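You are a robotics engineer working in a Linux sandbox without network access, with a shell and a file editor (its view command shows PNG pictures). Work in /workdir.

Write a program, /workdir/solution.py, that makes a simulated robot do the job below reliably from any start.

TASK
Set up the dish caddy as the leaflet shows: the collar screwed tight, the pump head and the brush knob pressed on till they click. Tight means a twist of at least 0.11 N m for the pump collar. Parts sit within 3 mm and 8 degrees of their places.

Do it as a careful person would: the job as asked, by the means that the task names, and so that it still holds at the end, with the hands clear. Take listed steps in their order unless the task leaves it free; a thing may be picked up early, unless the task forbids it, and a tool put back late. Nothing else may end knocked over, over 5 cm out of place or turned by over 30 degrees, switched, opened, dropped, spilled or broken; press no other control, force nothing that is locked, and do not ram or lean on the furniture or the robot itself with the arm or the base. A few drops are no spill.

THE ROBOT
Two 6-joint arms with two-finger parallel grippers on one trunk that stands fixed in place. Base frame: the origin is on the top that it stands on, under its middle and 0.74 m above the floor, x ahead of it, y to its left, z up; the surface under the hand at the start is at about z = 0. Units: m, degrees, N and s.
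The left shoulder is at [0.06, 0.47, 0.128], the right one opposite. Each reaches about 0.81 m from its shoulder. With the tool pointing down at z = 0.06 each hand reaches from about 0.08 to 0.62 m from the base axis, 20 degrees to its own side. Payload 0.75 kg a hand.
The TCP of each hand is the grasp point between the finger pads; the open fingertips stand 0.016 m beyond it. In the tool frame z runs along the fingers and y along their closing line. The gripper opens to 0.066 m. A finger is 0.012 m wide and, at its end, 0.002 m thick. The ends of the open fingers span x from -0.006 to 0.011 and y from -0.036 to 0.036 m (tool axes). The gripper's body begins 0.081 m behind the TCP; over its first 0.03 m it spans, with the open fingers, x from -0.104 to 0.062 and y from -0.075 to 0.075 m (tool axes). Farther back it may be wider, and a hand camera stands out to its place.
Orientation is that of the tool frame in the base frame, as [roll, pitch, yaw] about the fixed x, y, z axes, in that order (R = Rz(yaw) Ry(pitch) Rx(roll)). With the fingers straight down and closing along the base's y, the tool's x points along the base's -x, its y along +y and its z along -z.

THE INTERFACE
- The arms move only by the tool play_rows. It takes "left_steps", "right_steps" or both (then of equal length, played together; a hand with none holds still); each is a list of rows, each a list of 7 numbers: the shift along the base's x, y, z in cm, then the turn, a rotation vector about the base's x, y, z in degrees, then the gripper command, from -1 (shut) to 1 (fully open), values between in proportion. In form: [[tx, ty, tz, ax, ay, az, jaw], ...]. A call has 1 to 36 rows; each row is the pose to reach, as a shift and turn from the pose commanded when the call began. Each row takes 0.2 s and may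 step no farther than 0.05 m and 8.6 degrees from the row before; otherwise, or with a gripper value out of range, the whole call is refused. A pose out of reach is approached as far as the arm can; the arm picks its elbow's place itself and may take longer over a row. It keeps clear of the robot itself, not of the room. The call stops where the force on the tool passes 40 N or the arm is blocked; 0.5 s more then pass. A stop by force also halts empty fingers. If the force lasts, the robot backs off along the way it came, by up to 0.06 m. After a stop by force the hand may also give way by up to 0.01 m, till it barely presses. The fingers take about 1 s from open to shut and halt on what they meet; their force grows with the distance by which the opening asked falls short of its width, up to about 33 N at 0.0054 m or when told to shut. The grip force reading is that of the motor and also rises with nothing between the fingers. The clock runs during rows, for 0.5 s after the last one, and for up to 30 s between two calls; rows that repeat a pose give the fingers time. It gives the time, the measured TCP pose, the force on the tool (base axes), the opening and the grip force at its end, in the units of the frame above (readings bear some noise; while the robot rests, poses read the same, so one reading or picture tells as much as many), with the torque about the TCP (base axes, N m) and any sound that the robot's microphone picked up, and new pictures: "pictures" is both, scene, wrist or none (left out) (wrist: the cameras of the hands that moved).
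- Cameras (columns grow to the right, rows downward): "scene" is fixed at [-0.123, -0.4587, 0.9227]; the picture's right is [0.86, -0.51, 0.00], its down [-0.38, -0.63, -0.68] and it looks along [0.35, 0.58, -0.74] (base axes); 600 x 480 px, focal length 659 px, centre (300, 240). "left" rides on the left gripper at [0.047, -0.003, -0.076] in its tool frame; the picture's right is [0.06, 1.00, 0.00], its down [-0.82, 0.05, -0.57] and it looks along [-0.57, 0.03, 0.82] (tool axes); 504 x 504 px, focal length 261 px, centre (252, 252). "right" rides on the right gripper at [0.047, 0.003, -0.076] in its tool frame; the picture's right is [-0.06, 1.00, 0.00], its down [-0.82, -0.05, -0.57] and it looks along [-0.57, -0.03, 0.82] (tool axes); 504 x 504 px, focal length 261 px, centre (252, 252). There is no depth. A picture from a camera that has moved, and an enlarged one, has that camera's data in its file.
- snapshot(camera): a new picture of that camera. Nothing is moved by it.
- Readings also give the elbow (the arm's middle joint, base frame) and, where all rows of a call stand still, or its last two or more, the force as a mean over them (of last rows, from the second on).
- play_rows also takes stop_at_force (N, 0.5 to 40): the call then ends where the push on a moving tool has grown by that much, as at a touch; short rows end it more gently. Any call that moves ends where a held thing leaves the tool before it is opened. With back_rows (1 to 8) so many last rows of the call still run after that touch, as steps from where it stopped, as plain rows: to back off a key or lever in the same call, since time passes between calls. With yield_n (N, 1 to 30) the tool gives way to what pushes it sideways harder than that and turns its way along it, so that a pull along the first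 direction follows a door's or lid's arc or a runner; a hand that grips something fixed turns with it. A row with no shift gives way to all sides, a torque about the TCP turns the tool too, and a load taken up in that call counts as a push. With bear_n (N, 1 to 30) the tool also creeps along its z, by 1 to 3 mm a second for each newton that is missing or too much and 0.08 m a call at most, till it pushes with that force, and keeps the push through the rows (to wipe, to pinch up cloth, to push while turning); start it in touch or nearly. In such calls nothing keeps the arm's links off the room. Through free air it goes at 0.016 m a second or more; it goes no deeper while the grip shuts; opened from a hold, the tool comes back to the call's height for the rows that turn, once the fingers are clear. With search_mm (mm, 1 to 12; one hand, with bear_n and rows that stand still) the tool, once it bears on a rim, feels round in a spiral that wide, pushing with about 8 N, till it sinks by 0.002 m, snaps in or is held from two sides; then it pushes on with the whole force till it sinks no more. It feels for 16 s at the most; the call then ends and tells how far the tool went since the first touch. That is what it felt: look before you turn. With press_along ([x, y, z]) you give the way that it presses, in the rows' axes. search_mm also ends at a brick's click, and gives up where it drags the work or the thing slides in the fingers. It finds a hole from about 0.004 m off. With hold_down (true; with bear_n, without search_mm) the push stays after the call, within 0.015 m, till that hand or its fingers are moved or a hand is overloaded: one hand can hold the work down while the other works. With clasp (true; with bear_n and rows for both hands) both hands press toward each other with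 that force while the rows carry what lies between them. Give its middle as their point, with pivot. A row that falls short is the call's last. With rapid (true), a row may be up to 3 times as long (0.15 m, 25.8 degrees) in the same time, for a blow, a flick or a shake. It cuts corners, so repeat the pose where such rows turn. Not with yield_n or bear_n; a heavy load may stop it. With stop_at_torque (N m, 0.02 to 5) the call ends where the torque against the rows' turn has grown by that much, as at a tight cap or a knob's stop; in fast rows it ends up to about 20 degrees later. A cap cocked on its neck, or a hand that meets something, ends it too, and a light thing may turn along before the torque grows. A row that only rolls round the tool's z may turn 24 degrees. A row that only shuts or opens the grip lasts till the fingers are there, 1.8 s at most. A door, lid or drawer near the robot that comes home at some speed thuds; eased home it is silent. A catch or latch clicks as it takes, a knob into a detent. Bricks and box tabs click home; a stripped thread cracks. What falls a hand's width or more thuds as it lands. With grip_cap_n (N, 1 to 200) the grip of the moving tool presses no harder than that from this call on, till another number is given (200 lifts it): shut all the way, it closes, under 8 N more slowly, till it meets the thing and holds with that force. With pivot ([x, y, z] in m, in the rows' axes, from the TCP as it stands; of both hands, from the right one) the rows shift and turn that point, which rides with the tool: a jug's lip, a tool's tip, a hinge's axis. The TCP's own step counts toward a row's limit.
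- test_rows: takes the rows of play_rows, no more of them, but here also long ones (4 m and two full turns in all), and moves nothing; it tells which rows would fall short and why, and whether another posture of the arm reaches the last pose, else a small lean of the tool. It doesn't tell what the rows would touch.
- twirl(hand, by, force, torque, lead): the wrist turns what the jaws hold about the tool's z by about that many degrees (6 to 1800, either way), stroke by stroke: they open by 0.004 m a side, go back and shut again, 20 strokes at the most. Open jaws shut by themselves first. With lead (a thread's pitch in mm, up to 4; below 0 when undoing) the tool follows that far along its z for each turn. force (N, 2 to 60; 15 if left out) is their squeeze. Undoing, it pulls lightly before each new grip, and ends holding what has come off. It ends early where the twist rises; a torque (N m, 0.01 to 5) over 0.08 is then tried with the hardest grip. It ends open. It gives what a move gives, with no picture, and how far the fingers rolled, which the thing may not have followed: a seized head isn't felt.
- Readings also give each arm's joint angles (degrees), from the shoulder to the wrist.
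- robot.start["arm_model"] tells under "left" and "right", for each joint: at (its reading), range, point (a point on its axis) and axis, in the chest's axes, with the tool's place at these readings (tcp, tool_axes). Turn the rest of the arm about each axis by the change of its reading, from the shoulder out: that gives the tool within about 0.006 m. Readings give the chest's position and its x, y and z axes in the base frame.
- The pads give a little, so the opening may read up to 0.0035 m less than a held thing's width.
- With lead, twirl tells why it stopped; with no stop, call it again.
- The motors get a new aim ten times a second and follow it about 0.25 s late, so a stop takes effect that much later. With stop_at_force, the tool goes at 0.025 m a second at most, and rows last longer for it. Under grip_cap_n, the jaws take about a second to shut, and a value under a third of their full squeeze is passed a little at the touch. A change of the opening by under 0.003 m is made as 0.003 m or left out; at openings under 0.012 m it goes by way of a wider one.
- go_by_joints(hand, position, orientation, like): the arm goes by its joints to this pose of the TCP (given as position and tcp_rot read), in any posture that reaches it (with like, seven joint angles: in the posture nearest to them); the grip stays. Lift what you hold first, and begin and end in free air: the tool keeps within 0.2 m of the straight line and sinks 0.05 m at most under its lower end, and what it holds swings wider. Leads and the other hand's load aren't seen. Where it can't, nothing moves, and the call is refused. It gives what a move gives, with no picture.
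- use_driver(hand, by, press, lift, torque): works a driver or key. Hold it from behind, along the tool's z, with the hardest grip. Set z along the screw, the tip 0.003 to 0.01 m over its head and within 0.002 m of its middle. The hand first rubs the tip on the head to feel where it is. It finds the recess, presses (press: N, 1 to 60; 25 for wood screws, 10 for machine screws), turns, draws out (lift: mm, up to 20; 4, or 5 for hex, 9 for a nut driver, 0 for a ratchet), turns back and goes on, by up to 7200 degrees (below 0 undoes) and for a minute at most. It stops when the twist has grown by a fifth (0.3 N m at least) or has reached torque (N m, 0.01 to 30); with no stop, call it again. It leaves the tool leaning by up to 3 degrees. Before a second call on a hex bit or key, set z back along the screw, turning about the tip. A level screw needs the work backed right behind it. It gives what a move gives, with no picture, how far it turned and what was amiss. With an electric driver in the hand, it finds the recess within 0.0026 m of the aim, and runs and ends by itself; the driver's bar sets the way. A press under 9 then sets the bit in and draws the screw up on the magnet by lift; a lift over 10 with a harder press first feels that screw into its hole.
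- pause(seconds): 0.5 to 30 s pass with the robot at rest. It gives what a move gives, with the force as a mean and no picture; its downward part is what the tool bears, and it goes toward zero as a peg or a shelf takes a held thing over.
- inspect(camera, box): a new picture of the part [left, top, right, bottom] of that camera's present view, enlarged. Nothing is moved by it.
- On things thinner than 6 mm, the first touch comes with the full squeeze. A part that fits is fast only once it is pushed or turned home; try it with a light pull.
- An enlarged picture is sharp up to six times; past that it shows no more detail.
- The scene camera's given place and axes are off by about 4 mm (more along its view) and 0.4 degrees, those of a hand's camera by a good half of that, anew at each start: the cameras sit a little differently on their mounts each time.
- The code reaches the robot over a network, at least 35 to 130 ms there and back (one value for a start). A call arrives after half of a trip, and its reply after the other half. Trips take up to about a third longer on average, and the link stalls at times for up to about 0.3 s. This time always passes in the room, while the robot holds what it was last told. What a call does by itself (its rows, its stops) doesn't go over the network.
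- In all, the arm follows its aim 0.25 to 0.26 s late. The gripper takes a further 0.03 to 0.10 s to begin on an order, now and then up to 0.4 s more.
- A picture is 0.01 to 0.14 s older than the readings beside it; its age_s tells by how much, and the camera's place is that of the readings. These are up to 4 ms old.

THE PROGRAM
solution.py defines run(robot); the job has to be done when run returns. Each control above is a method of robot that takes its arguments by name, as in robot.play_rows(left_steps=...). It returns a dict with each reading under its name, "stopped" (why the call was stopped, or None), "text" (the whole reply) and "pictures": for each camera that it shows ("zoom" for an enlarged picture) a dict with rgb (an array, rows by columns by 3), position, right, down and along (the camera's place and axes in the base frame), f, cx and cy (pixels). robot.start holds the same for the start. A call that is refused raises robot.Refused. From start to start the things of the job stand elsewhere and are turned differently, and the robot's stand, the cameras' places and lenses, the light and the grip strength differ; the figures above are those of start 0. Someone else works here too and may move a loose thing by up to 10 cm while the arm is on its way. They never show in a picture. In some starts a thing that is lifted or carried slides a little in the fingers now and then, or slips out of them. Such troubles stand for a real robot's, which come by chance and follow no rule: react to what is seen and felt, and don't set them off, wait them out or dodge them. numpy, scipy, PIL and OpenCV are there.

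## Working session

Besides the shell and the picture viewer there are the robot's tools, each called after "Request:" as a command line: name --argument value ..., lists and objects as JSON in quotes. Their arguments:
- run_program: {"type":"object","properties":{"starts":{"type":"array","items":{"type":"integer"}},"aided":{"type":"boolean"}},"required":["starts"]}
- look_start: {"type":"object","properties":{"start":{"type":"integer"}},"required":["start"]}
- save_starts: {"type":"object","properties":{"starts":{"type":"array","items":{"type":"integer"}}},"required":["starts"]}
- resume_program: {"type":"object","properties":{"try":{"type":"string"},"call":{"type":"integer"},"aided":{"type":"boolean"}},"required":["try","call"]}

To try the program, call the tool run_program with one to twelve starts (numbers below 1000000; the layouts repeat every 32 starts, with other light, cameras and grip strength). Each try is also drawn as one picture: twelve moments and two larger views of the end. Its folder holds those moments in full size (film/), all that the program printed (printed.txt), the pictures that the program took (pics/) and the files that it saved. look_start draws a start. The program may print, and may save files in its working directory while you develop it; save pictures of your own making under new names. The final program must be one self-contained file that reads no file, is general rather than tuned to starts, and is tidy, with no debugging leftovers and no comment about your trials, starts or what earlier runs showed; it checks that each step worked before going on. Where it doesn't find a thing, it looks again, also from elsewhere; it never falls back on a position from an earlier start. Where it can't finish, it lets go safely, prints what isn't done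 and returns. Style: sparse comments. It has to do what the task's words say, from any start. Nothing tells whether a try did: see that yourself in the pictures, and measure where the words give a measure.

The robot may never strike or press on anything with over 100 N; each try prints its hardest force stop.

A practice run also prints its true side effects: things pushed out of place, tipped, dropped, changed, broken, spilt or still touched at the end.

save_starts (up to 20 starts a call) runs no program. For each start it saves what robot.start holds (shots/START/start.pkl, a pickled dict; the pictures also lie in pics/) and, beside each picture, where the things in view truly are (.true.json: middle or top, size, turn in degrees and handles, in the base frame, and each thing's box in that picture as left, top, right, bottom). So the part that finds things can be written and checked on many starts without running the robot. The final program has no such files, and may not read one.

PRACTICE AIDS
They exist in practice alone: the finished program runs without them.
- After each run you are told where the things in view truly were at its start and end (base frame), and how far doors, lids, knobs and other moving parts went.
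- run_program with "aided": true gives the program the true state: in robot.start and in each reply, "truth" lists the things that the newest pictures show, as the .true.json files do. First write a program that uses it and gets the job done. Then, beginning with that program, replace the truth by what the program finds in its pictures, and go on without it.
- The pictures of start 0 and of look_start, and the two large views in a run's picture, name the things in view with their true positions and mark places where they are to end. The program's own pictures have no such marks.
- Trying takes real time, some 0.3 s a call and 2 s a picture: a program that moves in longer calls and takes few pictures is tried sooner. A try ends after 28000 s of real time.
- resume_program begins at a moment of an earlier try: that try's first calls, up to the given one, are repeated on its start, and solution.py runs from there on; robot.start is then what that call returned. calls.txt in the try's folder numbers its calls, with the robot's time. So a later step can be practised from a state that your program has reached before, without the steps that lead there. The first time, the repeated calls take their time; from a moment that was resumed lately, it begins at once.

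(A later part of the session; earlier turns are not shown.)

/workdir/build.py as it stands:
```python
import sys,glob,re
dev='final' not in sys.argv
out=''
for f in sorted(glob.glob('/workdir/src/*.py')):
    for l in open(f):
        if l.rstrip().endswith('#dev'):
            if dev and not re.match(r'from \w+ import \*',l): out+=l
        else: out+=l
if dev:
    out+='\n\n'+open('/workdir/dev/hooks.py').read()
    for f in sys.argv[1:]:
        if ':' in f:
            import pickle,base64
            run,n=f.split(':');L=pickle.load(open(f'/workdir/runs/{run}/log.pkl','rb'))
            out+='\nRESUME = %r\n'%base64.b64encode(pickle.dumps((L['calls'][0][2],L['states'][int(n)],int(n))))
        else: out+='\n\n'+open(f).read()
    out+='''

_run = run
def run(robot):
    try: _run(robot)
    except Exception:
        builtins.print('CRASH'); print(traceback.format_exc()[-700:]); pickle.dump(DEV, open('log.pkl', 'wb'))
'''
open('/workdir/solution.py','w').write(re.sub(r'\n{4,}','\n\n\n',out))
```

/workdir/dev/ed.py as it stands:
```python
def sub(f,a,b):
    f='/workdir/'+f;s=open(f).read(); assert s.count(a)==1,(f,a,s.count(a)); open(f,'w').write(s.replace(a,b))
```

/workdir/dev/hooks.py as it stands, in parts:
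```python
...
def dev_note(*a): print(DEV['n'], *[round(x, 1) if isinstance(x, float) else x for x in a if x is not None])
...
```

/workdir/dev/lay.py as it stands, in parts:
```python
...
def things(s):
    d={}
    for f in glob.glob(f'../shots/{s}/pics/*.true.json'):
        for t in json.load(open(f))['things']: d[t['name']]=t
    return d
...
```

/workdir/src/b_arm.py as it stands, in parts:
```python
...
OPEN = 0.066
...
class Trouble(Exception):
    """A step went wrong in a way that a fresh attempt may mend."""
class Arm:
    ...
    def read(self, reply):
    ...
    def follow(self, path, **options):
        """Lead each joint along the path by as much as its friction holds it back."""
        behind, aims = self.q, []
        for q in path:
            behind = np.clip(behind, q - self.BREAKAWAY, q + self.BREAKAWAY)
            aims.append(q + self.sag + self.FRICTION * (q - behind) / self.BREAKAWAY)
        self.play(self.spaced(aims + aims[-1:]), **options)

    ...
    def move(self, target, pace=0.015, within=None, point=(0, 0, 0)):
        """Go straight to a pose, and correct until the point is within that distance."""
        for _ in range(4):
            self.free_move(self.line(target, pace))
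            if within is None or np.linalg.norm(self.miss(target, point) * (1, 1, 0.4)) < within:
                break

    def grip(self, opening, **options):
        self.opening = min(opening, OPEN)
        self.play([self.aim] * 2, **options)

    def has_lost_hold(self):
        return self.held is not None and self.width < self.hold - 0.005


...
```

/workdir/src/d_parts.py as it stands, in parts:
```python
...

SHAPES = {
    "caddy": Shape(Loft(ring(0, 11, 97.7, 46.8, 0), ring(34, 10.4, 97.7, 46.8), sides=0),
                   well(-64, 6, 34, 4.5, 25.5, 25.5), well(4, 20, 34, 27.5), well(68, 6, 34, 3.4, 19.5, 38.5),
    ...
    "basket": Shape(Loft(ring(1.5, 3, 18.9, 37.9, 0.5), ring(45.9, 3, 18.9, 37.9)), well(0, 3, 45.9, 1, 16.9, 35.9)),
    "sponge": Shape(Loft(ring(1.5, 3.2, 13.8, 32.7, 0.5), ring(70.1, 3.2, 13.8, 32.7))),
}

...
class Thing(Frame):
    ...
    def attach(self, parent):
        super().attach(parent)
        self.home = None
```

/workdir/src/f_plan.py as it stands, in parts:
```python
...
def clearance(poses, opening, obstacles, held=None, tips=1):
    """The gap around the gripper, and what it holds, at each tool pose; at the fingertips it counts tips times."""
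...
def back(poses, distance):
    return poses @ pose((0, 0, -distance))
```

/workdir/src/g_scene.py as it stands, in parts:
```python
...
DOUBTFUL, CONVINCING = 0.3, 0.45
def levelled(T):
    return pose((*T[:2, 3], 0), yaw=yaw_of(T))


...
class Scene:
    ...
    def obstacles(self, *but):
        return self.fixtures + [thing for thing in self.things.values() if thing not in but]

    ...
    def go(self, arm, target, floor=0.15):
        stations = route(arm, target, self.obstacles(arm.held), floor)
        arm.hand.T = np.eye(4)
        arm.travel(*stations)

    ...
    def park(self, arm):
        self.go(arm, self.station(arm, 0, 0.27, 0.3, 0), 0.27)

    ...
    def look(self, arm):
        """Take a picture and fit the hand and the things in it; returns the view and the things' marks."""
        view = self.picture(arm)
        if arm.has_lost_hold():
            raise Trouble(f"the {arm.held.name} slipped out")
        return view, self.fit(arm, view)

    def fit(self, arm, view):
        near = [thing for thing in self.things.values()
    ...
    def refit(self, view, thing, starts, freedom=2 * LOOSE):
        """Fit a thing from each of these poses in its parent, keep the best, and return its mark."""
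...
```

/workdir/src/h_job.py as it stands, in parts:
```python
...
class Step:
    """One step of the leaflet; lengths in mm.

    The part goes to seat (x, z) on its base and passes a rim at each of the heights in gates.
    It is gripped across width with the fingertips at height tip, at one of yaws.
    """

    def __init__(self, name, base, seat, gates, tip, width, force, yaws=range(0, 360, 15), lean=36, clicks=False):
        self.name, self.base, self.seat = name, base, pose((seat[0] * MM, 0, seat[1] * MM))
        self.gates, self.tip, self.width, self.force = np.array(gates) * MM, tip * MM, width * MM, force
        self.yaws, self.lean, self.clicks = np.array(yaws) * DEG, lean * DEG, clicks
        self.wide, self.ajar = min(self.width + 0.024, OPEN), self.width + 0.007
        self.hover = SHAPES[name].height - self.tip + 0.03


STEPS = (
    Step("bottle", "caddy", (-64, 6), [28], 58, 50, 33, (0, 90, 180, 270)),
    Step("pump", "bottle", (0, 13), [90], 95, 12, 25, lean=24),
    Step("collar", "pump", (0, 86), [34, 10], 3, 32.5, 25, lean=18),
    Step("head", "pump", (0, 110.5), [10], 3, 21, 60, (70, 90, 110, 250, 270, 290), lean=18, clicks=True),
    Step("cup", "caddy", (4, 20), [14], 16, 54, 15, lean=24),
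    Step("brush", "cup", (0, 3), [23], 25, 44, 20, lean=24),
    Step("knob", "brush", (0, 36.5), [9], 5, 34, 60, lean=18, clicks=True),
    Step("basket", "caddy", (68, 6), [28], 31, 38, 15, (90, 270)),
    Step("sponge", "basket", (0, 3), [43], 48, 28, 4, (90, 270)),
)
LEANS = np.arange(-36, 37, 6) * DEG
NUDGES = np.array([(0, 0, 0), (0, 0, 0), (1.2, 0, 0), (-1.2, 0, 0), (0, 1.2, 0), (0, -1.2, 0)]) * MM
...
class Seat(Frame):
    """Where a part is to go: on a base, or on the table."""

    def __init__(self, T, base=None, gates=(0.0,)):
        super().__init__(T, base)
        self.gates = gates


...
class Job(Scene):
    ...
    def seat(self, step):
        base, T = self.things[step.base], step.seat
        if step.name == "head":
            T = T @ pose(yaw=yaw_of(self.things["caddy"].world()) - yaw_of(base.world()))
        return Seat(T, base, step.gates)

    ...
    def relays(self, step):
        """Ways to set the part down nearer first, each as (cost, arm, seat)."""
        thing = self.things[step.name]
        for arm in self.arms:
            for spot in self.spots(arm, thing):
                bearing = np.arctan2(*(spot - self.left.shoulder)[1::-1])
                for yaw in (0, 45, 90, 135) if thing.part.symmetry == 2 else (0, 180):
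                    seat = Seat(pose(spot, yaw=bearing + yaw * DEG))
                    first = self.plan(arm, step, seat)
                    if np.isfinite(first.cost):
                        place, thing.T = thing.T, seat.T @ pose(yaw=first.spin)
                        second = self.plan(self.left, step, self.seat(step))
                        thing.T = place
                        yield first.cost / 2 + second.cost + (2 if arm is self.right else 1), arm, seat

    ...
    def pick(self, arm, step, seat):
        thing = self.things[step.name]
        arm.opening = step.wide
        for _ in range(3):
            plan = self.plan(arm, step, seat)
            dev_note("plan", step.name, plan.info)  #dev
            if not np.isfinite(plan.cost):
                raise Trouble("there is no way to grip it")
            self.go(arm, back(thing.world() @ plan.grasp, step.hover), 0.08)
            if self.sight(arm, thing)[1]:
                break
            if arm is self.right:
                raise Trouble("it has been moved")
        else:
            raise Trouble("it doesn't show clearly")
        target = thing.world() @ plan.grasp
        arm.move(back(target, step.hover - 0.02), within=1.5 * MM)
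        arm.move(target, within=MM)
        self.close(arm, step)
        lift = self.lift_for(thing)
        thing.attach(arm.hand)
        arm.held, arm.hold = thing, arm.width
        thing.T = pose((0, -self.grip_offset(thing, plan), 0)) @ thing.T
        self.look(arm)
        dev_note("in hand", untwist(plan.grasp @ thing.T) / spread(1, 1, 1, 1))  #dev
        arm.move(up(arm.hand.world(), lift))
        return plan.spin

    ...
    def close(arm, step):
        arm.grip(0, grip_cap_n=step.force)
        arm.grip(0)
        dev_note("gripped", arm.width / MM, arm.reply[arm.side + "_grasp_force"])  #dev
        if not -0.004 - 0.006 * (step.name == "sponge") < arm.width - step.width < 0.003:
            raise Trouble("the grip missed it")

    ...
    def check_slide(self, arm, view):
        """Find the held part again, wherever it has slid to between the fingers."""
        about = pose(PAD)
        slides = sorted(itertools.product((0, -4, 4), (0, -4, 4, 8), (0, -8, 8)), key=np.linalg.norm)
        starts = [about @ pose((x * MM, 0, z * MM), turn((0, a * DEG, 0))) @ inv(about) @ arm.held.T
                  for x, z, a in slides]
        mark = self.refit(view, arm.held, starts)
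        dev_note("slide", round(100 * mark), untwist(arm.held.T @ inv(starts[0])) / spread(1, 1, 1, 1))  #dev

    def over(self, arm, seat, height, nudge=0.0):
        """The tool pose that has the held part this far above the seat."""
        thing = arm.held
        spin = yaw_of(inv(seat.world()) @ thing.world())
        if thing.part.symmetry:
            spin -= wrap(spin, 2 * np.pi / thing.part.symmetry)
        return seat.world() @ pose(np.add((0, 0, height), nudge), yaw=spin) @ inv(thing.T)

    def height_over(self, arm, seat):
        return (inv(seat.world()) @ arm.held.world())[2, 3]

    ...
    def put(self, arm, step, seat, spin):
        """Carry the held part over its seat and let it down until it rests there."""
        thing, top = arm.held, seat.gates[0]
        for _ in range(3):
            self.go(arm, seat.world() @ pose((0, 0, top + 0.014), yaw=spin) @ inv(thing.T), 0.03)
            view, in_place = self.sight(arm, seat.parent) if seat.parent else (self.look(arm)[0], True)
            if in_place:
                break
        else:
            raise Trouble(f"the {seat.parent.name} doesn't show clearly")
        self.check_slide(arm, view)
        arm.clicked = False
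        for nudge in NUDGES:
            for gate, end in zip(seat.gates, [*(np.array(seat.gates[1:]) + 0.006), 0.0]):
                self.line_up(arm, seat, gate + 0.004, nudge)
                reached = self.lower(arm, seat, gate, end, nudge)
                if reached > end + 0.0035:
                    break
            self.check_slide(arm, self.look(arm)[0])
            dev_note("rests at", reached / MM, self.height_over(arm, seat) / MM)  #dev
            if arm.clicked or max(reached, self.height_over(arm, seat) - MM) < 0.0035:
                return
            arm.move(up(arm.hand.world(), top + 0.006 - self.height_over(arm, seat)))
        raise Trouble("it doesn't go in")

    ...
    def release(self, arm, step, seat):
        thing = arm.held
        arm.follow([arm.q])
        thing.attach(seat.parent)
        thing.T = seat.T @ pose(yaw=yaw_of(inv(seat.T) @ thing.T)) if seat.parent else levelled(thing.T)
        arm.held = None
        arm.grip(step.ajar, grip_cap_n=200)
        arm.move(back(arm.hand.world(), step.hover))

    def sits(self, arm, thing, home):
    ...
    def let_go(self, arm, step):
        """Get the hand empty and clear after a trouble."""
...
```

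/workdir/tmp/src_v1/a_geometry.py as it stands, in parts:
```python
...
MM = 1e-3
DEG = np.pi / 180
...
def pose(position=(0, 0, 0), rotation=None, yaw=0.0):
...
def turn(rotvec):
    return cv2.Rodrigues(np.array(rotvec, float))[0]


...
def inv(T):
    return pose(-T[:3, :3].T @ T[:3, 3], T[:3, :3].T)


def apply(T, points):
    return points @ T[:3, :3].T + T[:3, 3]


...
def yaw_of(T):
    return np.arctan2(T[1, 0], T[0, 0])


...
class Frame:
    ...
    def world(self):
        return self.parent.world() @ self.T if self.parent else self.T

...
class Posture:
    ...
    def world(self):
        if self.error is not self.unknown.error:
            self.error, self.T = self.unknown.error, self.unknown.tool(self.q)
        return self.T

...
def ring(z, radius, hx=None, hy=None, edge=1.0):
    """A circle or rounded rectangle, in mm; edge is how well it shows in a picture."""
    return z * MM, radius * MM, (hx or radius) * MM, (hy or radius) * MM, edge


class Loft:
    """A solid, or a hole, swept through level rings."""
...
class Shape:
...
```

View /workdir/tmp/m.png

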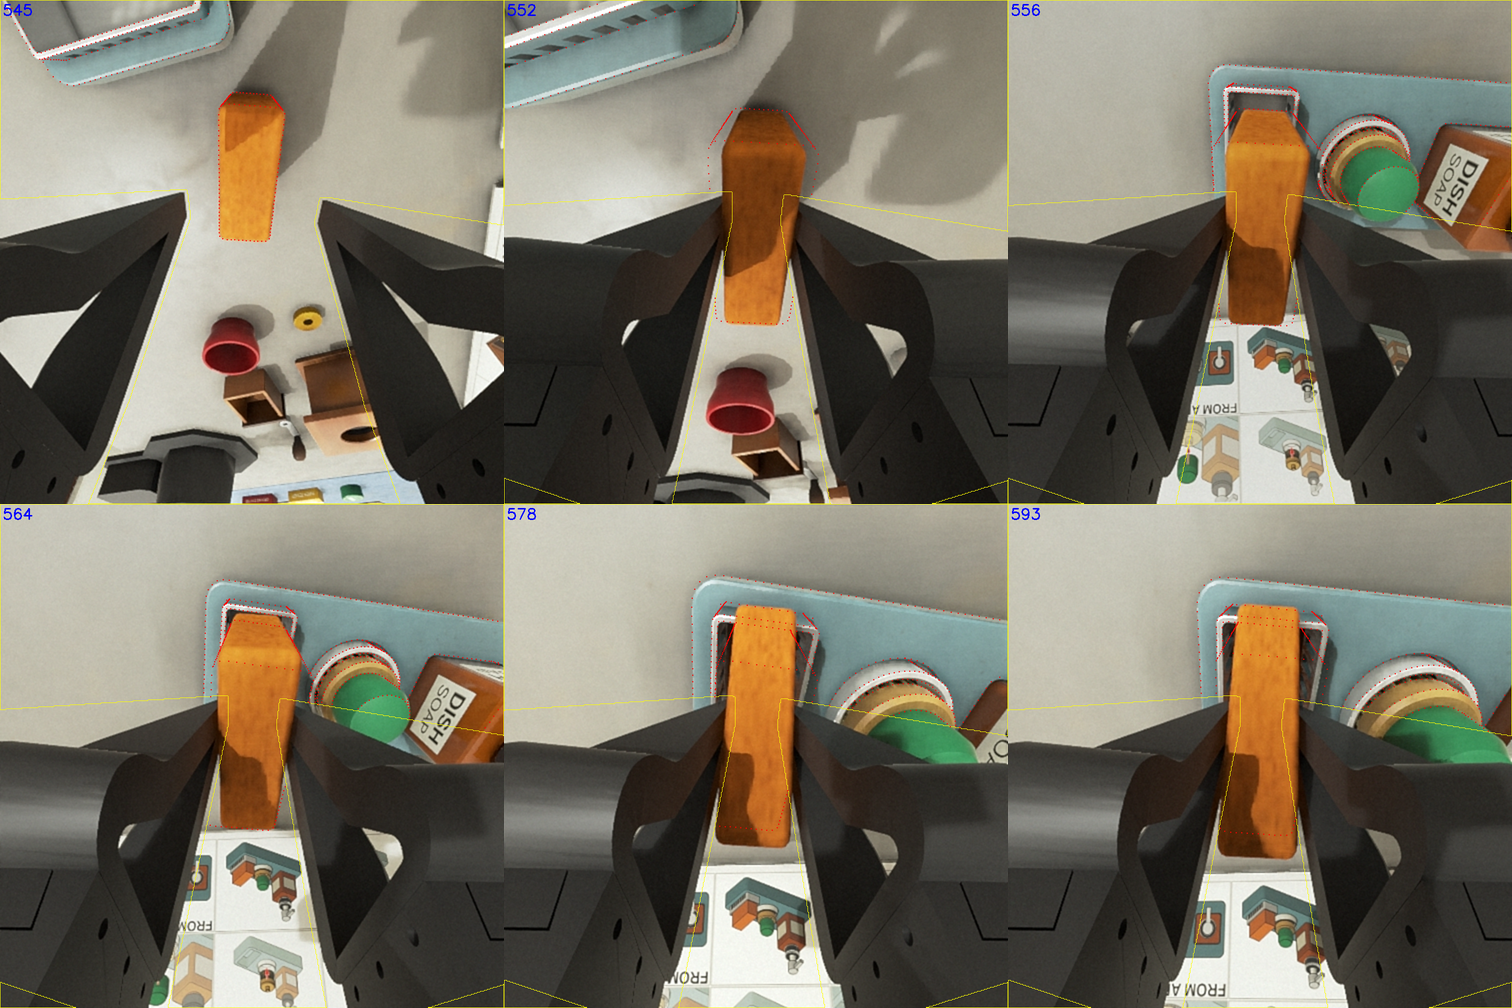

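```bash
cd /workdir && cat dev/ed.py && cat > tmp/e1.py <<'EOF'
import sys; sys.path.insert(0,'/workdir/dev')
from ed import sub
H='/workdir/src/h_job.py'; D='/workdir/src/d_parts.py'; G='/workdir/src/g_scene.py'; B='/workdir/src/b_arm.py'
sub(D,'''SHAPES = {
''','''def sponge_shape(width):
    return Shape(Loft(ring(1.5, 3.2, width / 2, 32.7, 0.5), ring(70.1, 3.2, width / 2, 32.7)))


SHAPES = {
''')
sub(D,'''Shape(Loft(ring(1.5, 3.2, 13.8, 32.7, 0.5), ring(70.1, 3.2, 13.8, 32.7))),
}''','''sponge_shape(27.6),
}''')
sub(D,'''        self.home = None
''','''        self.home, self.shape = None, SHAPES[self.name]

    def squeeze(self, width):
        if self.name == "sponge":
            self.shape = sponge_shape(max(width / MM - 0.4, 7))
''')
sub(G,'''            raise Trouble(f"the {arm.held.name} slipped out")
''','''            raise Trouble(f"the {arm.held.name} slipped out")
        if arm.held:
            arm.held.squeeze(arm.width)
''')
sub(B,'''    def has_lost_hold(self):
        return self.held is not None and self.width < self.hold - 0.005
''','''    def relax(self):
        """Take the lead off the joints, so that they stay put while the fingers move."""
        self.follow([self.q])

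    def has_lost_hold(self):
        return self.held is not None and self.width < self.hold
''')
sub(H,'''    The part goes to seat (x, z) on its base and passes a rim at each of the heights in gates.
    It is gripped across width with the fingertips at height tip, at one of yaws.
    """

    def __init__(self, name, base, seat, gates, tip, width, force, yaws=range(0, 360, 15), lean=36, clicks=False):
        self.name, self.base, self.seat = name, base, pose((seat[0] * MM, 0, seat[1] * MM))
        self.gates, self.tip, self.width, self.force = np.array(gates) * MM, tip * MM, width * MM, force
        self.yaws, self.lean, self.clicks = np.array(yaws) * DEG, lean * DEG, clicks
''','''    The part goes to seat (x, z) on its base and passes a rim at each of the heights in gates;
    below the height inside it is safe to let go. It is gripped across width with the
    fingertips at height tip, at one of yaws, and the grip may read less by give.
    """

    def __init__(self, name, base, seat, gates, inside, tip, width, force,
                 yaws=range(0, 360, 15), lean=36, give=4, clicks=False):
        self.name, self.base, self.seat = name, base, pose((seat[0] * MM, 0, seat[1] * MM))
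        self.gates, self.inside = np.array(gates) * MM, inside * MM
        self.tip, self.width, self.give, self.force = tip * MM, width * MM, give * MM, force
        self.yaws, self.lean, self.clicks = np.array(yaws) * DEG, lean * DEG, clicks
''')
s=open(H).read()
a=s.index('STEPS = ('); b=s.index('LEANS =')
s=s[:a]+'''STEPS = (
    Step("bottle", "caddy", (-64, 6), [28], 10, 58, 50, 33, (0, 90, 180, 270)),
    Step("pump", "bottle", (0, 13), [90], 8, 95, 12, 25, lean=24),
    Step("collar", "pump", (0, 86), [34, 10], 4, 3, 32.5, 25, lean=18),
    Step("head", "pump", (0, 110.5), [10], 7.5, 3, 21, 60, (70, 90, 110, 250, 270, 290), lean=18, clicks=True),
    Step("cup", "caddy", (4, 20), [14], 6, 16, 54, 15, lean=24),
    Step("brush", "cup", (0, 3), [23], 10, 25, 44, 20, lean=24),
    Step("knob", "brush", (0, 36.5), [9], 6, 5, 34, 60, lean=18, clicks=True),
    Step("basket", "caddy", (68, 6), [28], 12, 32, 38, 15, (90, 270)),
    Step("sponge", "basket", (0, 3), [43], 15, 48, 28, 6, (90, 270), give=20),
)
'''+s[b:]
open(H,'w').write(s)
sub(H,'''    def __init__(self, T, base=None, gates=(0.0,)):
        super().__init__(T, base)
        self.gates = gates
''','''    def __init__(self, T, base=None, gates=(0.0,), inside=0.0035):
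        super().__init__(T, base)
        self.gates, self.inside = gates, inside
''')
sub(H,'return Seat(T, base, step.gates)','return Seat(T, base, step.gates, step.inside)')
sub(H,'''        arm.held, arm.hold = thing, arm.width
''','''        arm.held, arm.hold = thing, step.width - step.give - MM
''')
sub(H,'''        arm.grip(0, grip_cap_n=step.force)
''','''        arm.relax()
        arm.grip(0, grip_cap_n=step.force)
''')
sub(H,'''        if not -0.004 - 0.006 * (step.name == "sponge") < arm.width - step.width < 0.003:''','''        if not -step.give < arm.width - step.width < 0.003:''')
sub(H,'''            if arm.clicked or max(reached, self.height_over(arm, seat) - MM) < 0.0035:''','''            if arm.clicked or max(reached, self.height_over(arm, seat) - MM) < seat.inside:''')
sub(H,'''        arm.follow([arm.q])
        thing.attach(seat.parent)
        thing.T = seat.T @ pose(yaw=yaw_of(inv(seat.T) @ thing.T)) if seat.parent else levelled(thing.T)
        arm.held = None
        arm.grip(step.ajar, grip_cap_n=200)
        arm.move(back(arm.hand.world(), step.hover))
''','''        arm.relax()
        thing.attach(seat.parent)
        thing.T = seat.T @ pose(yaw=yaw_of(inv(seat.T) @ thing.T)) if seat.parent else levelled(thing.T)
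        arm.held = None
        self.withdraw(arm, step)

    def withdraw(self, arm, step):
        """Open as wide as there is room for, and draw back with the part midway between the fingers."""
        thing, here = self.things[step.name], arm.hand.world()
        openings = np.linspace(step.ajar, min(step.width + 0.032, OPEN), 7)
        gaps = np.array([clearance(np.array([here, back(here, step.hover / 2)]), opening,
                                   self.obstacles(thing)).min() for opening in openings])
        arm.grip(openings[gaps >= min(gaps[0] - 0.5 * MM, 0.003)].max(), grip_cap_n=200)
        aside = apply(inv(arm.hand.world()) @ thing.world(), np.array([0, 0, step.tip]))[1]
        dev_note("opened", arm.width / MM, "aside", aside / MM)  #dev
        centred = arm.hand.world() @ pose((0, aside, 0))
        if abs(aside) > 0.25 * (arm.opening - step.width):
            arm.move(centred)
        arm.move(back(centred, step.hover))
''')
sub(H,'''        slides = sorted(itertools.product((0, -4, 4), (0, -4, 4, 8), (0, -8, 8)), key=np.linalg.norm)
        starts = [about @ pose((x * MM, 0, z * MM), turn((0, a * DEG, 0))) @ inv(about) @ arm.held.T
                  for x, z, a in slides]
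        mark = self.refit(view, arm.held, starts)
''','''        for swings in ((0, -8, 8), (0, -16, 16, -26, 26, -38, 38)):
            slides = sorted(itertools.product((0, -4, 4), (0, -4, 4, 8), swings), key=np.linalg.norm)
            starts = [about @ pose((x * MM, 0, z * MM), turn((0, a * DEG, 0))) @ inv(about) @ arm.held.T
                      for x, z, a in slides]
            mark = self.refit(view, arm.held, starts)
            if mark > CONVINCING:
                break
''')
sub(H,'''        thing = arm.held
        if arm.has_lost_hold():
''','''        thing = arm.held
        if thing:
            arm.grip(0)
        if arm.has_lost_hold():
''')
sub(H,'''            for arm in self.arms:
                if arm.hand.world()[2, 3] < 0.27:
                    self.let_go(arm, step)
            self.park(self.right)
''','''            for arm in self.arms:
                if arm.held or arm.hand.world()[2, 3] < 0.27:
                    self.let_go(arm, step)
            self.park(self.right)
''')
EOF
python3 tmp/e1.py && python3 build.py
```

```text
def sub(f,a,b):
    f='/workdir/'+f;s=open(f).read(); assert s.count(a)==1,(f,a,s.count(a)); open(f,'w').write(s.replace(a,b))Traceback (most recent call last):
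  File "/workdir/tmp/e1.py", line 4, in <module>
    sub(D,'''SHAPES = {
    ~~~^^^^^^^^^^^^^^^^
    ''','''def sponge_shape(width):
    ^^^^^^^^^^^^^^^^^^^^^^^^^^^^^^^
    ...<3 lines>...
    SHAPES = {
    ^^^^^^^^^^
    ''')
    ^^^^
  File "/workdir/dev/ed.py", line 2, in sub
    f='/workdir/'+f;s=open(f).read(); assert s.count(a)==1,(f,a,s.count(a)); open(f,'w').write(s.replace(a,b))
                      ~~~~^^^
FileNotFoundError: [Errno 2] No such file or directory: '/workdir//workdir/src/d_parts.py'
```

Request:
run_program --starts '[108,128,101,102,103,104]' --aided true

```text
start 108: the program ran to its end; ended at 4 s after 3 calls; force stops 0; side effects: none; picture: runs/017_start108/film.png
truly, at the start (base frame, m): stoneware caddy middle [0.339, 0.142, 0.017], turned 8.0 degrees; amber soap bottle middle [0.374, 0.302, 0.052], turned 114.0 degrees; soap pump middle [0.235, 0.376, 0.068], turned -100.0 degrees; drip cup middle [0.38, 0.411, 0.013], turned 60.0 degrees; pot brush middle [0.139, 0.194, 0.023], turned -112.0 degrees; sponge basket middle [0.316, 0.021, 0.023], turned 177.0 degrees; dry orange sponge middle [0.365, -0.078, 0.036], turned 108.0 degrees; pump collar middle [0.289, 0.25, 0.008], turned 105.0 degrees; pump head middle [0.139, 0.327, 0.009], turned -95.0 degrees; brush knob middle [0.172, -0.052, 0.014], turned 145.0 degrees; burr ring middle [0.355, -0.415, 0.012], turned -90.0 degrees; shaft bridge middle [0.275, -0.42, 0.008], turned -90.0 degrees; mill case middle [0.315, -0.29, 0.037], turned -90.0 degrees; mill crank middle [0.205, -0.427, 0.019], turned -90.0 degrees; coffee mill leaflet middle [0.564, -0.29, 0.133], turned -90.0 degrees; wooden pump holder middle [0.235, 0.376, 0.023], turned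 -100.0 degrees
truly, at the end (base frame, m): stoneware caddy middle [0.339, 0.142, 0.017], turned 8.0 degrees; amber soap bottle middle [0.374, 0.302, 0.052], turned 114.0 degrees; soap pump middle [0.235, 0.376, 0.068], turned -100.0 degrees; drip cup middle [0.38, 0.411, 0.013], turned 60.0 degrees; pot brush middle [0.139, 0.194, 0.023], turned -112.0 degrees; sponge basket middle [0.316, 0.021, 0.023], turned 177.0 degrees; dry orange sponge middle [0.365, -0.078, 0.036], turned 108.0 degrees; pump collar middle [0.289, 0.25, 0.008], turned 105.0 degrees; pump head middle [0.139, 0.327, 0.009], turned -95.0 degrees; brush knob middle [0.172, -0.052, 0.014], turned 145.0 degrees; burr ring middle [0.355, -0.415, 0.012], turned -90.0 degrees; shaft bridge middle [0.275, -0.42, 0.008], turned -90.0 degrees; mill case middle [0.315, -0.29, 0.037], turned -90.0 degrees; mill crank middle [0.205, -0.427, 0.019], turned -90.0 degrees; coffee mill leaflet middle [0.564, -0.29, 0.133], turned -90.0 degrees; grounds drawer middle [0.195, -0.292, 0.018], turned 0.0 degrees
CRASH
245 Traceback (most recent call last):
  File "solution.py", line 1724, in run
    try: _run(robot)
         ~~~~^

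start 128: the program ran to its end; ended at 3 s after 3 calls; force stops 0; side effects: none; picture: runs/017_start128/film.png
truly, at the start (base frame, m): stoneware caddy middle [0.341, 0.173, 0.017], turned -99.0 degrees; amber soap bottle middle [0.367, 0.381, 0.052], turned -152.0 degrees; soap pump middle [0.241, 0.318, 0.068], turned -87.0 degrees; drip cup middle [0.45, 0.041, 0.013], turned -90.0 degrees; pot brush middle [0.19, 0.078, 0.023], turned 93.0 degrees; sponge basket middle [0.204, -0.063, 0.023], turned -106.0 degrees; dry orange sponge middle [0.359, 0.012, 0.036], turned -25.0 degrees; pump collar middle [0.449, 0.34, 0.008], turned -163.0 degrees; pump head middle [0.229, 0.159, 0.009], turned -87.0 degrees; brush knob middle [0.462, -0.088, 0.014], turned 104.0 degrees; burr ring middle [0.405, -0.415, 0.012], turned -90.0 degrees; shaft bridge middle [0.325, -0.42, 0.008], turned -90.0 degrees; mill case middle [0.365, -0.29, 0.037], turned -90.0 degrees; coffee mill leaflet middle [0.614, -0.29, 0.133], turned -90.0 degrees; wooden pump holder middle [0.241, 0.318, 0.023], turned -87.0 degrees; burr shaft middle [0.415, -0.18, 0.052], turned -90.0 degrees
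truly, at the end (base frame, m): stoneware caddy middle [0.341, 0.173, 0.017], turned -99.0 degrees; amber soap bottle middle [0.367, 0.381, 0.052], turned -152.0 degrees; soap pump middle [0.241, 0.318, 0.068], turned -87.0 degrees; drip cup middle [0.45, 0.041, 0.013], turned -90.0 degrees; pot brush middle [0.19, 0.078, 0.023], turned 93.0 degrees; sponge basket middle [0.204, -0.063, 0.023], turned -106.0 degrees; dry orange sponge middle [0.359, 0.012, 0.036], turned -25.0 degrees; pump collar middle [0.449, 0.34, 0.008], turned -163.0 degrees; pump head middle [0.229, 0.159, 0.009], turned -87.0 degrees; brush knob middle [0.462, -0.088, 0.014], turned 104.0 degrees; burr ring middle [0.405, -0.415, 0.012], turned -90.0 degrees; shaft bridge middle [0.325, -0.42, 0.008], turned -90.0 degrees; mill case middle [0.365, -0.29, 0.037], turned -90.0 degrees; coffee mill leaflet middle [0.614, -0.29, 0.133], turned -90.0 degrees; burr shaft middle [0.415, -0.18, 0.052], turned -90.0 degrees; knurled grind nut middle [0.35, -0.17, 0.005], turned -90.0 degrees
CRASH
245 Traceback (most recent call last):
  File "solution.py", line 1724, in run
    try: _run(robot)
         ~~~~^

start 101: the program ran to its end; ended at 3 s after 3 calls; force stops 0; side effects: none; picture: runs/017_start101/film.png
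truly, at the start (base frame, m): stoneware caddy middle [0.275, 0.252, 0.017], turned -89.0 degrees; amber soap bottle middle [0.195, 0.083, 0.052], turned -136.0 degrees; soap pump middle [0.331, 0.405, 0.068], turned -124.0 degrees; drip cup middle [0.154, 0.28, 0.013], turned -129.0 degrees; pot brush middle [0.288, -0.066, 0.023], turned 90.0 degrees; sponge basket middle [0.407, 0.125, 0.023], turned -164.0 degrees; dry orange sponge middle [0.305, 0.094, 0.036], turned 68.0 degrees; pump collar middle [0.415, 0.253, 0.008], turned 44.0 degrees; pump head middle [0.188, -0.001, 0.009], turned -118.0 degrees; brush knob middle [0.096, 0.174, 0.014], turned 21.0 degrees; burr ring middle [0.355, -0.365, 0.012], turned -90.0 degrees; shaft bridge middle [0.275, -0.37, 0.008], turned -90.0 degrees; mill crank middle [0.205, -0.377, 0.019], turned -90.0 degrees; mill case middle [0.315, -0.24, 0.037], turned -90.0 degrees; coffee mill leaflet middle [0.564, -0.24, 0.133], turned -90.0 degrees; wooden pump holder middle [0.331, 0.405, 0.023], turned -124.0 degrees
truly, at the end (base frame, m): stoneware caddy middle [0.275, 0.252, 0.017], turned -89.0 degrees; amber soap bottle middle [0.195, 0.083, 0.052], turned -136.0 degrees; soap pump middle [0.331, 0.405, 0.068], turned -124.0 degrees; drip cup middle [0.154, 0.28, 0.013], turned -129.0 degrees; pot brush middle [0.288, -0.066, 0.023], turned 90.0 degrees; sponge basket middle [0.407, 0.125, 0.023], turned -164.0 degrees; dry orange sponge middle [0.305, 0.094, 0.036], turned 68.0 degrees; pump collar middle [0.415, 0.253, 0.008], turned 44.0 degrees; pump head middle [0.188, -0.001, 0.009], turned -118.0 degrees; brush knob middle [0.096, 0.174, 0.014], turned 21.0 degrees; burr ring middle [0.355, -0.365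, 0.012], turned -90.0 degrees; shaft bridge middle [0.275, -0.37, 0.008], turned -90.0 degrees; mill crank middle [0.205, -0.377, 0.019], turned -90.0 degrees; mill case middle [0.315, -0.24, 0.037], turned -90.0 degrees; coffee mill leaflet middle [0.564, -0.24, 0.133], turned -90.0 degrees; grounds drawer middle [0.195, -0.242, 0.018], turned 0.0 degrees
CRASH
245 Traceback (most recent call last):
  File "solution.py", line 1724, in run
    try: _run(robot)
         ~~~~^

start 102: the program ran to its end; ended at 3 s after 3 calls; force stops 0; side effects: none; picture: runs/017_start102/film.png
truly, at the start (base frame, m): stoneware caddy middle [0.344, 0.183, 0.017], turned 13.0 degrees; amber soap bottle middle [0.395, 0.358, 0.052], turned 58.0 degrees; soap pump middle [0.264, 0.359, 0.068], turned -98.0 degrees; drip cup middle [0.084, 0.235, 0.013], turned 69.0 degrees; pot brush middle [0.19, 0.185, 0.023], turned 117.0 degrees; sponge basket middle [0.317, 0.021, 0.023], turned -74.0 degrees; dry orange sponge middle [0.291, -0.093, 0.036], turned -179.0 degrees; pump collar middle [0.156, 0.058, 0.008], turned 179.0 degrees; pump head middle [0.412, 0.053, 0.009], turned 93.0 degrees; brush knob middle [0.09, 0.002, 0.014], turned 108.0 degrees; bean hopper middle [0.215, -0.165, 0.017], turned -90.0 degrees; burr shaft middle [0.365, -0.18, 0.052], turned -90.0 degrees; knurled grind nut middle [0.3, -0.17, 0.005], turned -90.0 degrees; wooden pump holder middle [0.264, 0.359, 0.023], turned -98.0 degrees; dish caddy leaflet middle [0.564, 0.16, 0.133], turned -90.0 degrees; mill case middle [0.315, -0.29, 0.037], turned -90.0 degrees
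truly, at the end (base frame, m): stoneware caddy middle [0.344, 0.183, 0.017], turned 13.0 degrees; amber soap bottle middle [0.395, 0.358, 0.052], turned 58.0 degrees; soap pump middle [0.264, 0.359, 0.068], turned -98.0 degrees; drip cup middle [0.084, 0.235, 0.013], turned 69.0 degrees; pot brush middle [0.19, 0.185, 0.023], turned 117.0 degrees; sponge basket middle [0.317, 0.021, 0.023], turned -74.0 degrees; dry orange sponge middle [0.291, -0.093, 0.036], turned -179.0 degrees; pump collar middle [0.156, 0.058, 0.008], turned 179.0 degrees; pump head middle [0.412, 0.053, 0.009], turned 93.0 degrees; brush knob middle [0.09, 0.002, 0.014], turned 108.0 degrees; bean hopper middle [0.215, -0.165, 0.017], turned -90.0 degrees; burr shaft middle [0.365, -0.18, 0.052], turned -90.0 degrees; knurled grind nut middle [0.3, -0.17, 0.005], turned -90.0 degrees; dish caddy leaflet middle [0.564, 0.16, 0.133], turned -90.0 degrees; mill case middle [0.315, -0.29, 0.037], turned -90.0 degrees; grounds drawer middle [0.195, -0.292, 0.018], turned 0.0 degrees
CRASH
245 Traceback (most recent call last):
  File "solution.py", line 1724, in run
    try: _run(robot)
         ~~~~^

start 103: the program ran to its end; ended at 3 s after 3 calls; force stops 0; side effects: none; picture: runs/017_start103/film.png
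truly, at the start (base frame, m): stoneware caddy middle [0.384, 0.202, 0.017], turned 160.0 degrees; amber soap bottle middle [0.445, 0.36, 0.052], turned -91.0 degrees; soap pump middle [0.296, 0.37, 0.068], turned -100.0 degrees; drip cup middle [0.181, 0.243, 0.013], turned -102.0 degrees; pot brush middle [0.342, 0.05, 0.023], turned -149.0 degrees; sponge basket middle [0.371, -0.057, 0.023], turned -99.0 degrees; dry orange sponge middle [0.114, 0.144, 0.036], turned 101.0 degrees; pump collar middle [0.211, 0.363, 0.008], turned 90.0 degrees; pump head middle [0.137, 0.34, 0.009], turned -87.0 degrees; brush knob middle [0.413, 0.07, 0.014], turned 149.0 degrees; bean hopper middle [0.265, -0.115, 0.017], turned -90.0 degrees; knurled grind nut middle [0.35, -0.12, 0.005], turned -90.0 degrees; burr shaft middle [0.415, -0.13, 0.052], turned -90.0 degrees; mill case middle [0.365, -0.24, 0.037], turned -90.0 degrees; grounds drawer middle [0.245, -0.242, 0.018], turned 0.0 degrees; wooden pump holder middle [0.296, 0.37, 0.023], turned -100.0 degrees
truly, at the end (base frame, m): stoneware caddy middle [0.384, 0.202, 0.017], turned 160.0 degrees; amber soap bottle middle [0.445, 0.36, 0.052], turned -91.0 degrees; soap pump middle [0.296, 0.37, 0.068], turned -100.0 degrees; drip cup middle [0.181, 0.243, 0.013], turned -102.0 degrees; pot brush middle [0.342, 0.05, 0.023], turned -149.0 degrees; sponge basket middle [0.371, -0.057, 0.023], turned -99.0 degrees; dry orange sponge middle [0.114, 0.144, 0.036], turned 101.0 degrees; pump collar middle [0.211, 0.363, 0.008], turned 90.0 degrees; pump head middle [0.137, 0.34, 0.009], turned -87.0 degrees; brush knob middle [0.413, 0.07, 0.014], turned 149.0 degrees; bean hopper middle [0.265, -0.115, 0.017],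 turned -90.0 degrees; knurled grind nut middle [0.35, -0.12, 0.005], turned -90.0 degrees; burr shaft middle [0.415, -0.13, 0.052], turned -90.0 degrees; mill case middle [0.365, -0.24, 0.037], turned -90.0 degrees; grounds drawer middle [0.245, -0.242, 0.018], turned 0.0 degrees; wooden pump holder middle [0.296, 0.37, 0.023], turned -100.0 degrees
CRASH
245 Traceback (most recent call last):
  File "solution.py", line 1724, in run
    try: _run(robot)
         ~~~~^

start 104: the program ran to its end; ended at 5 s after 3 calls; force stops 0; side effects: none; picture: runs/017_start104/film.png
truly, at the start (base frame, m): stoneware caddy middle [0.305, 0.207, 0.017], turned -124.0 degrees; amber soap bottle middle [0.385, 0.461, 0.052], turned -125.0 degrees; soap pump middle [0.269, 0.353, 0.068], turned -88.0 degrees; drip cup middle [0.364, -0.093, 0.013], turned 29.0 degrees; pot brush middle [0.097, 0.346, 0.023], turned -120.0 degrees; sponge basket middle [0.282, 0.037, 0.023], turned -123.0 degrees; dry orange sponge middle [0.39, 0.0, 0.036], turned -162.0 degrees; pump collar middle [0.107, 0.137, 0.008], turned 145.0 degrees; pump head middle [0.109, 0.245, 0.009], turned 67.0 degrees; brush knob middle [0.266, -0.063, 0.014], turned 104.0 degrees; burr ring middle [0.355, -0.415, 0.012], turned -90.0 degrees; shaft bridge middle [0.275, -0.42, 0.008], turned -90.0 degrees; wooden pump holder middle [0.269, 0.353, 0.023], turned -88.0 degrees; mill case middle [0.315, -0.29, 0.037], turned -90.0 degrees; mill crank middle [0.205, -0.427, 0.019], turned -90.0 degrees; coffee mill leaflet middle [0.564, -0.29, 0.133], turned -90.0 degrees
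truly, at the end (base frame, m): stoneware caddy middle [0.305, 0.207, 0.017], turned -124.0 degrees; amber soap bottle middle [0.385, 0.461, 0.052], turned -125.0 degrees; soap pump middle [0.269, 0.353, 0.068], turned -88.0 degrees; drip cup middle [0.364, -0.093, 0.013], turned 29.0 degrees; pot brush middle [0.097, 0.346, 0.023], turned -120.0 degrees; sponge basket middle [0.282, 0.037, 0.023], turned -123.0 degrees; dry orange sponge middle [0.39, 0.0, 0.036], turned -162.0 degrees; pump collar middle [0.107, 0.137, 0.008], turned 145.0 degrees; pump head middle [0.109, 0.245, 0.009], turned 67.0 degrees; brush knob middle [0.266, -0.063, 0.014], turned 104.0 degrees; burr ring middle [0.355, -0.415, 0.012], turned -90.0 degrees; shaft bridge middle [0.275, -0.42, 0.008], turned -90.0 degrees; mill case middle [0.315, -0.29, 0.037], turned -90.0 degrees; mill crank middle [0.205, -0.427, 0.019], turned -90.0 degrees; coffee mill leaflet middle [0.564, -0.29, 0.133], turned -90.0 degrees; wash pump leaflet middle [0.444, 0.85, 0.133], turned -90.0 degrees
CRASH
245 Traceback (most recent call last):
  File "solution.py", line 1724, in run
    try: _run(robot)
         ~~~~^
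```

```bash
cd /workdir && sed -i "s#'/workdir/src/#'src/#g" tmp/e1.py && python3 tmp/e1.py && python3 build.py && python3 -c "import solution" && grep -c RESUME solution.py; rm -rf runs/017_*
```

```text
1
```

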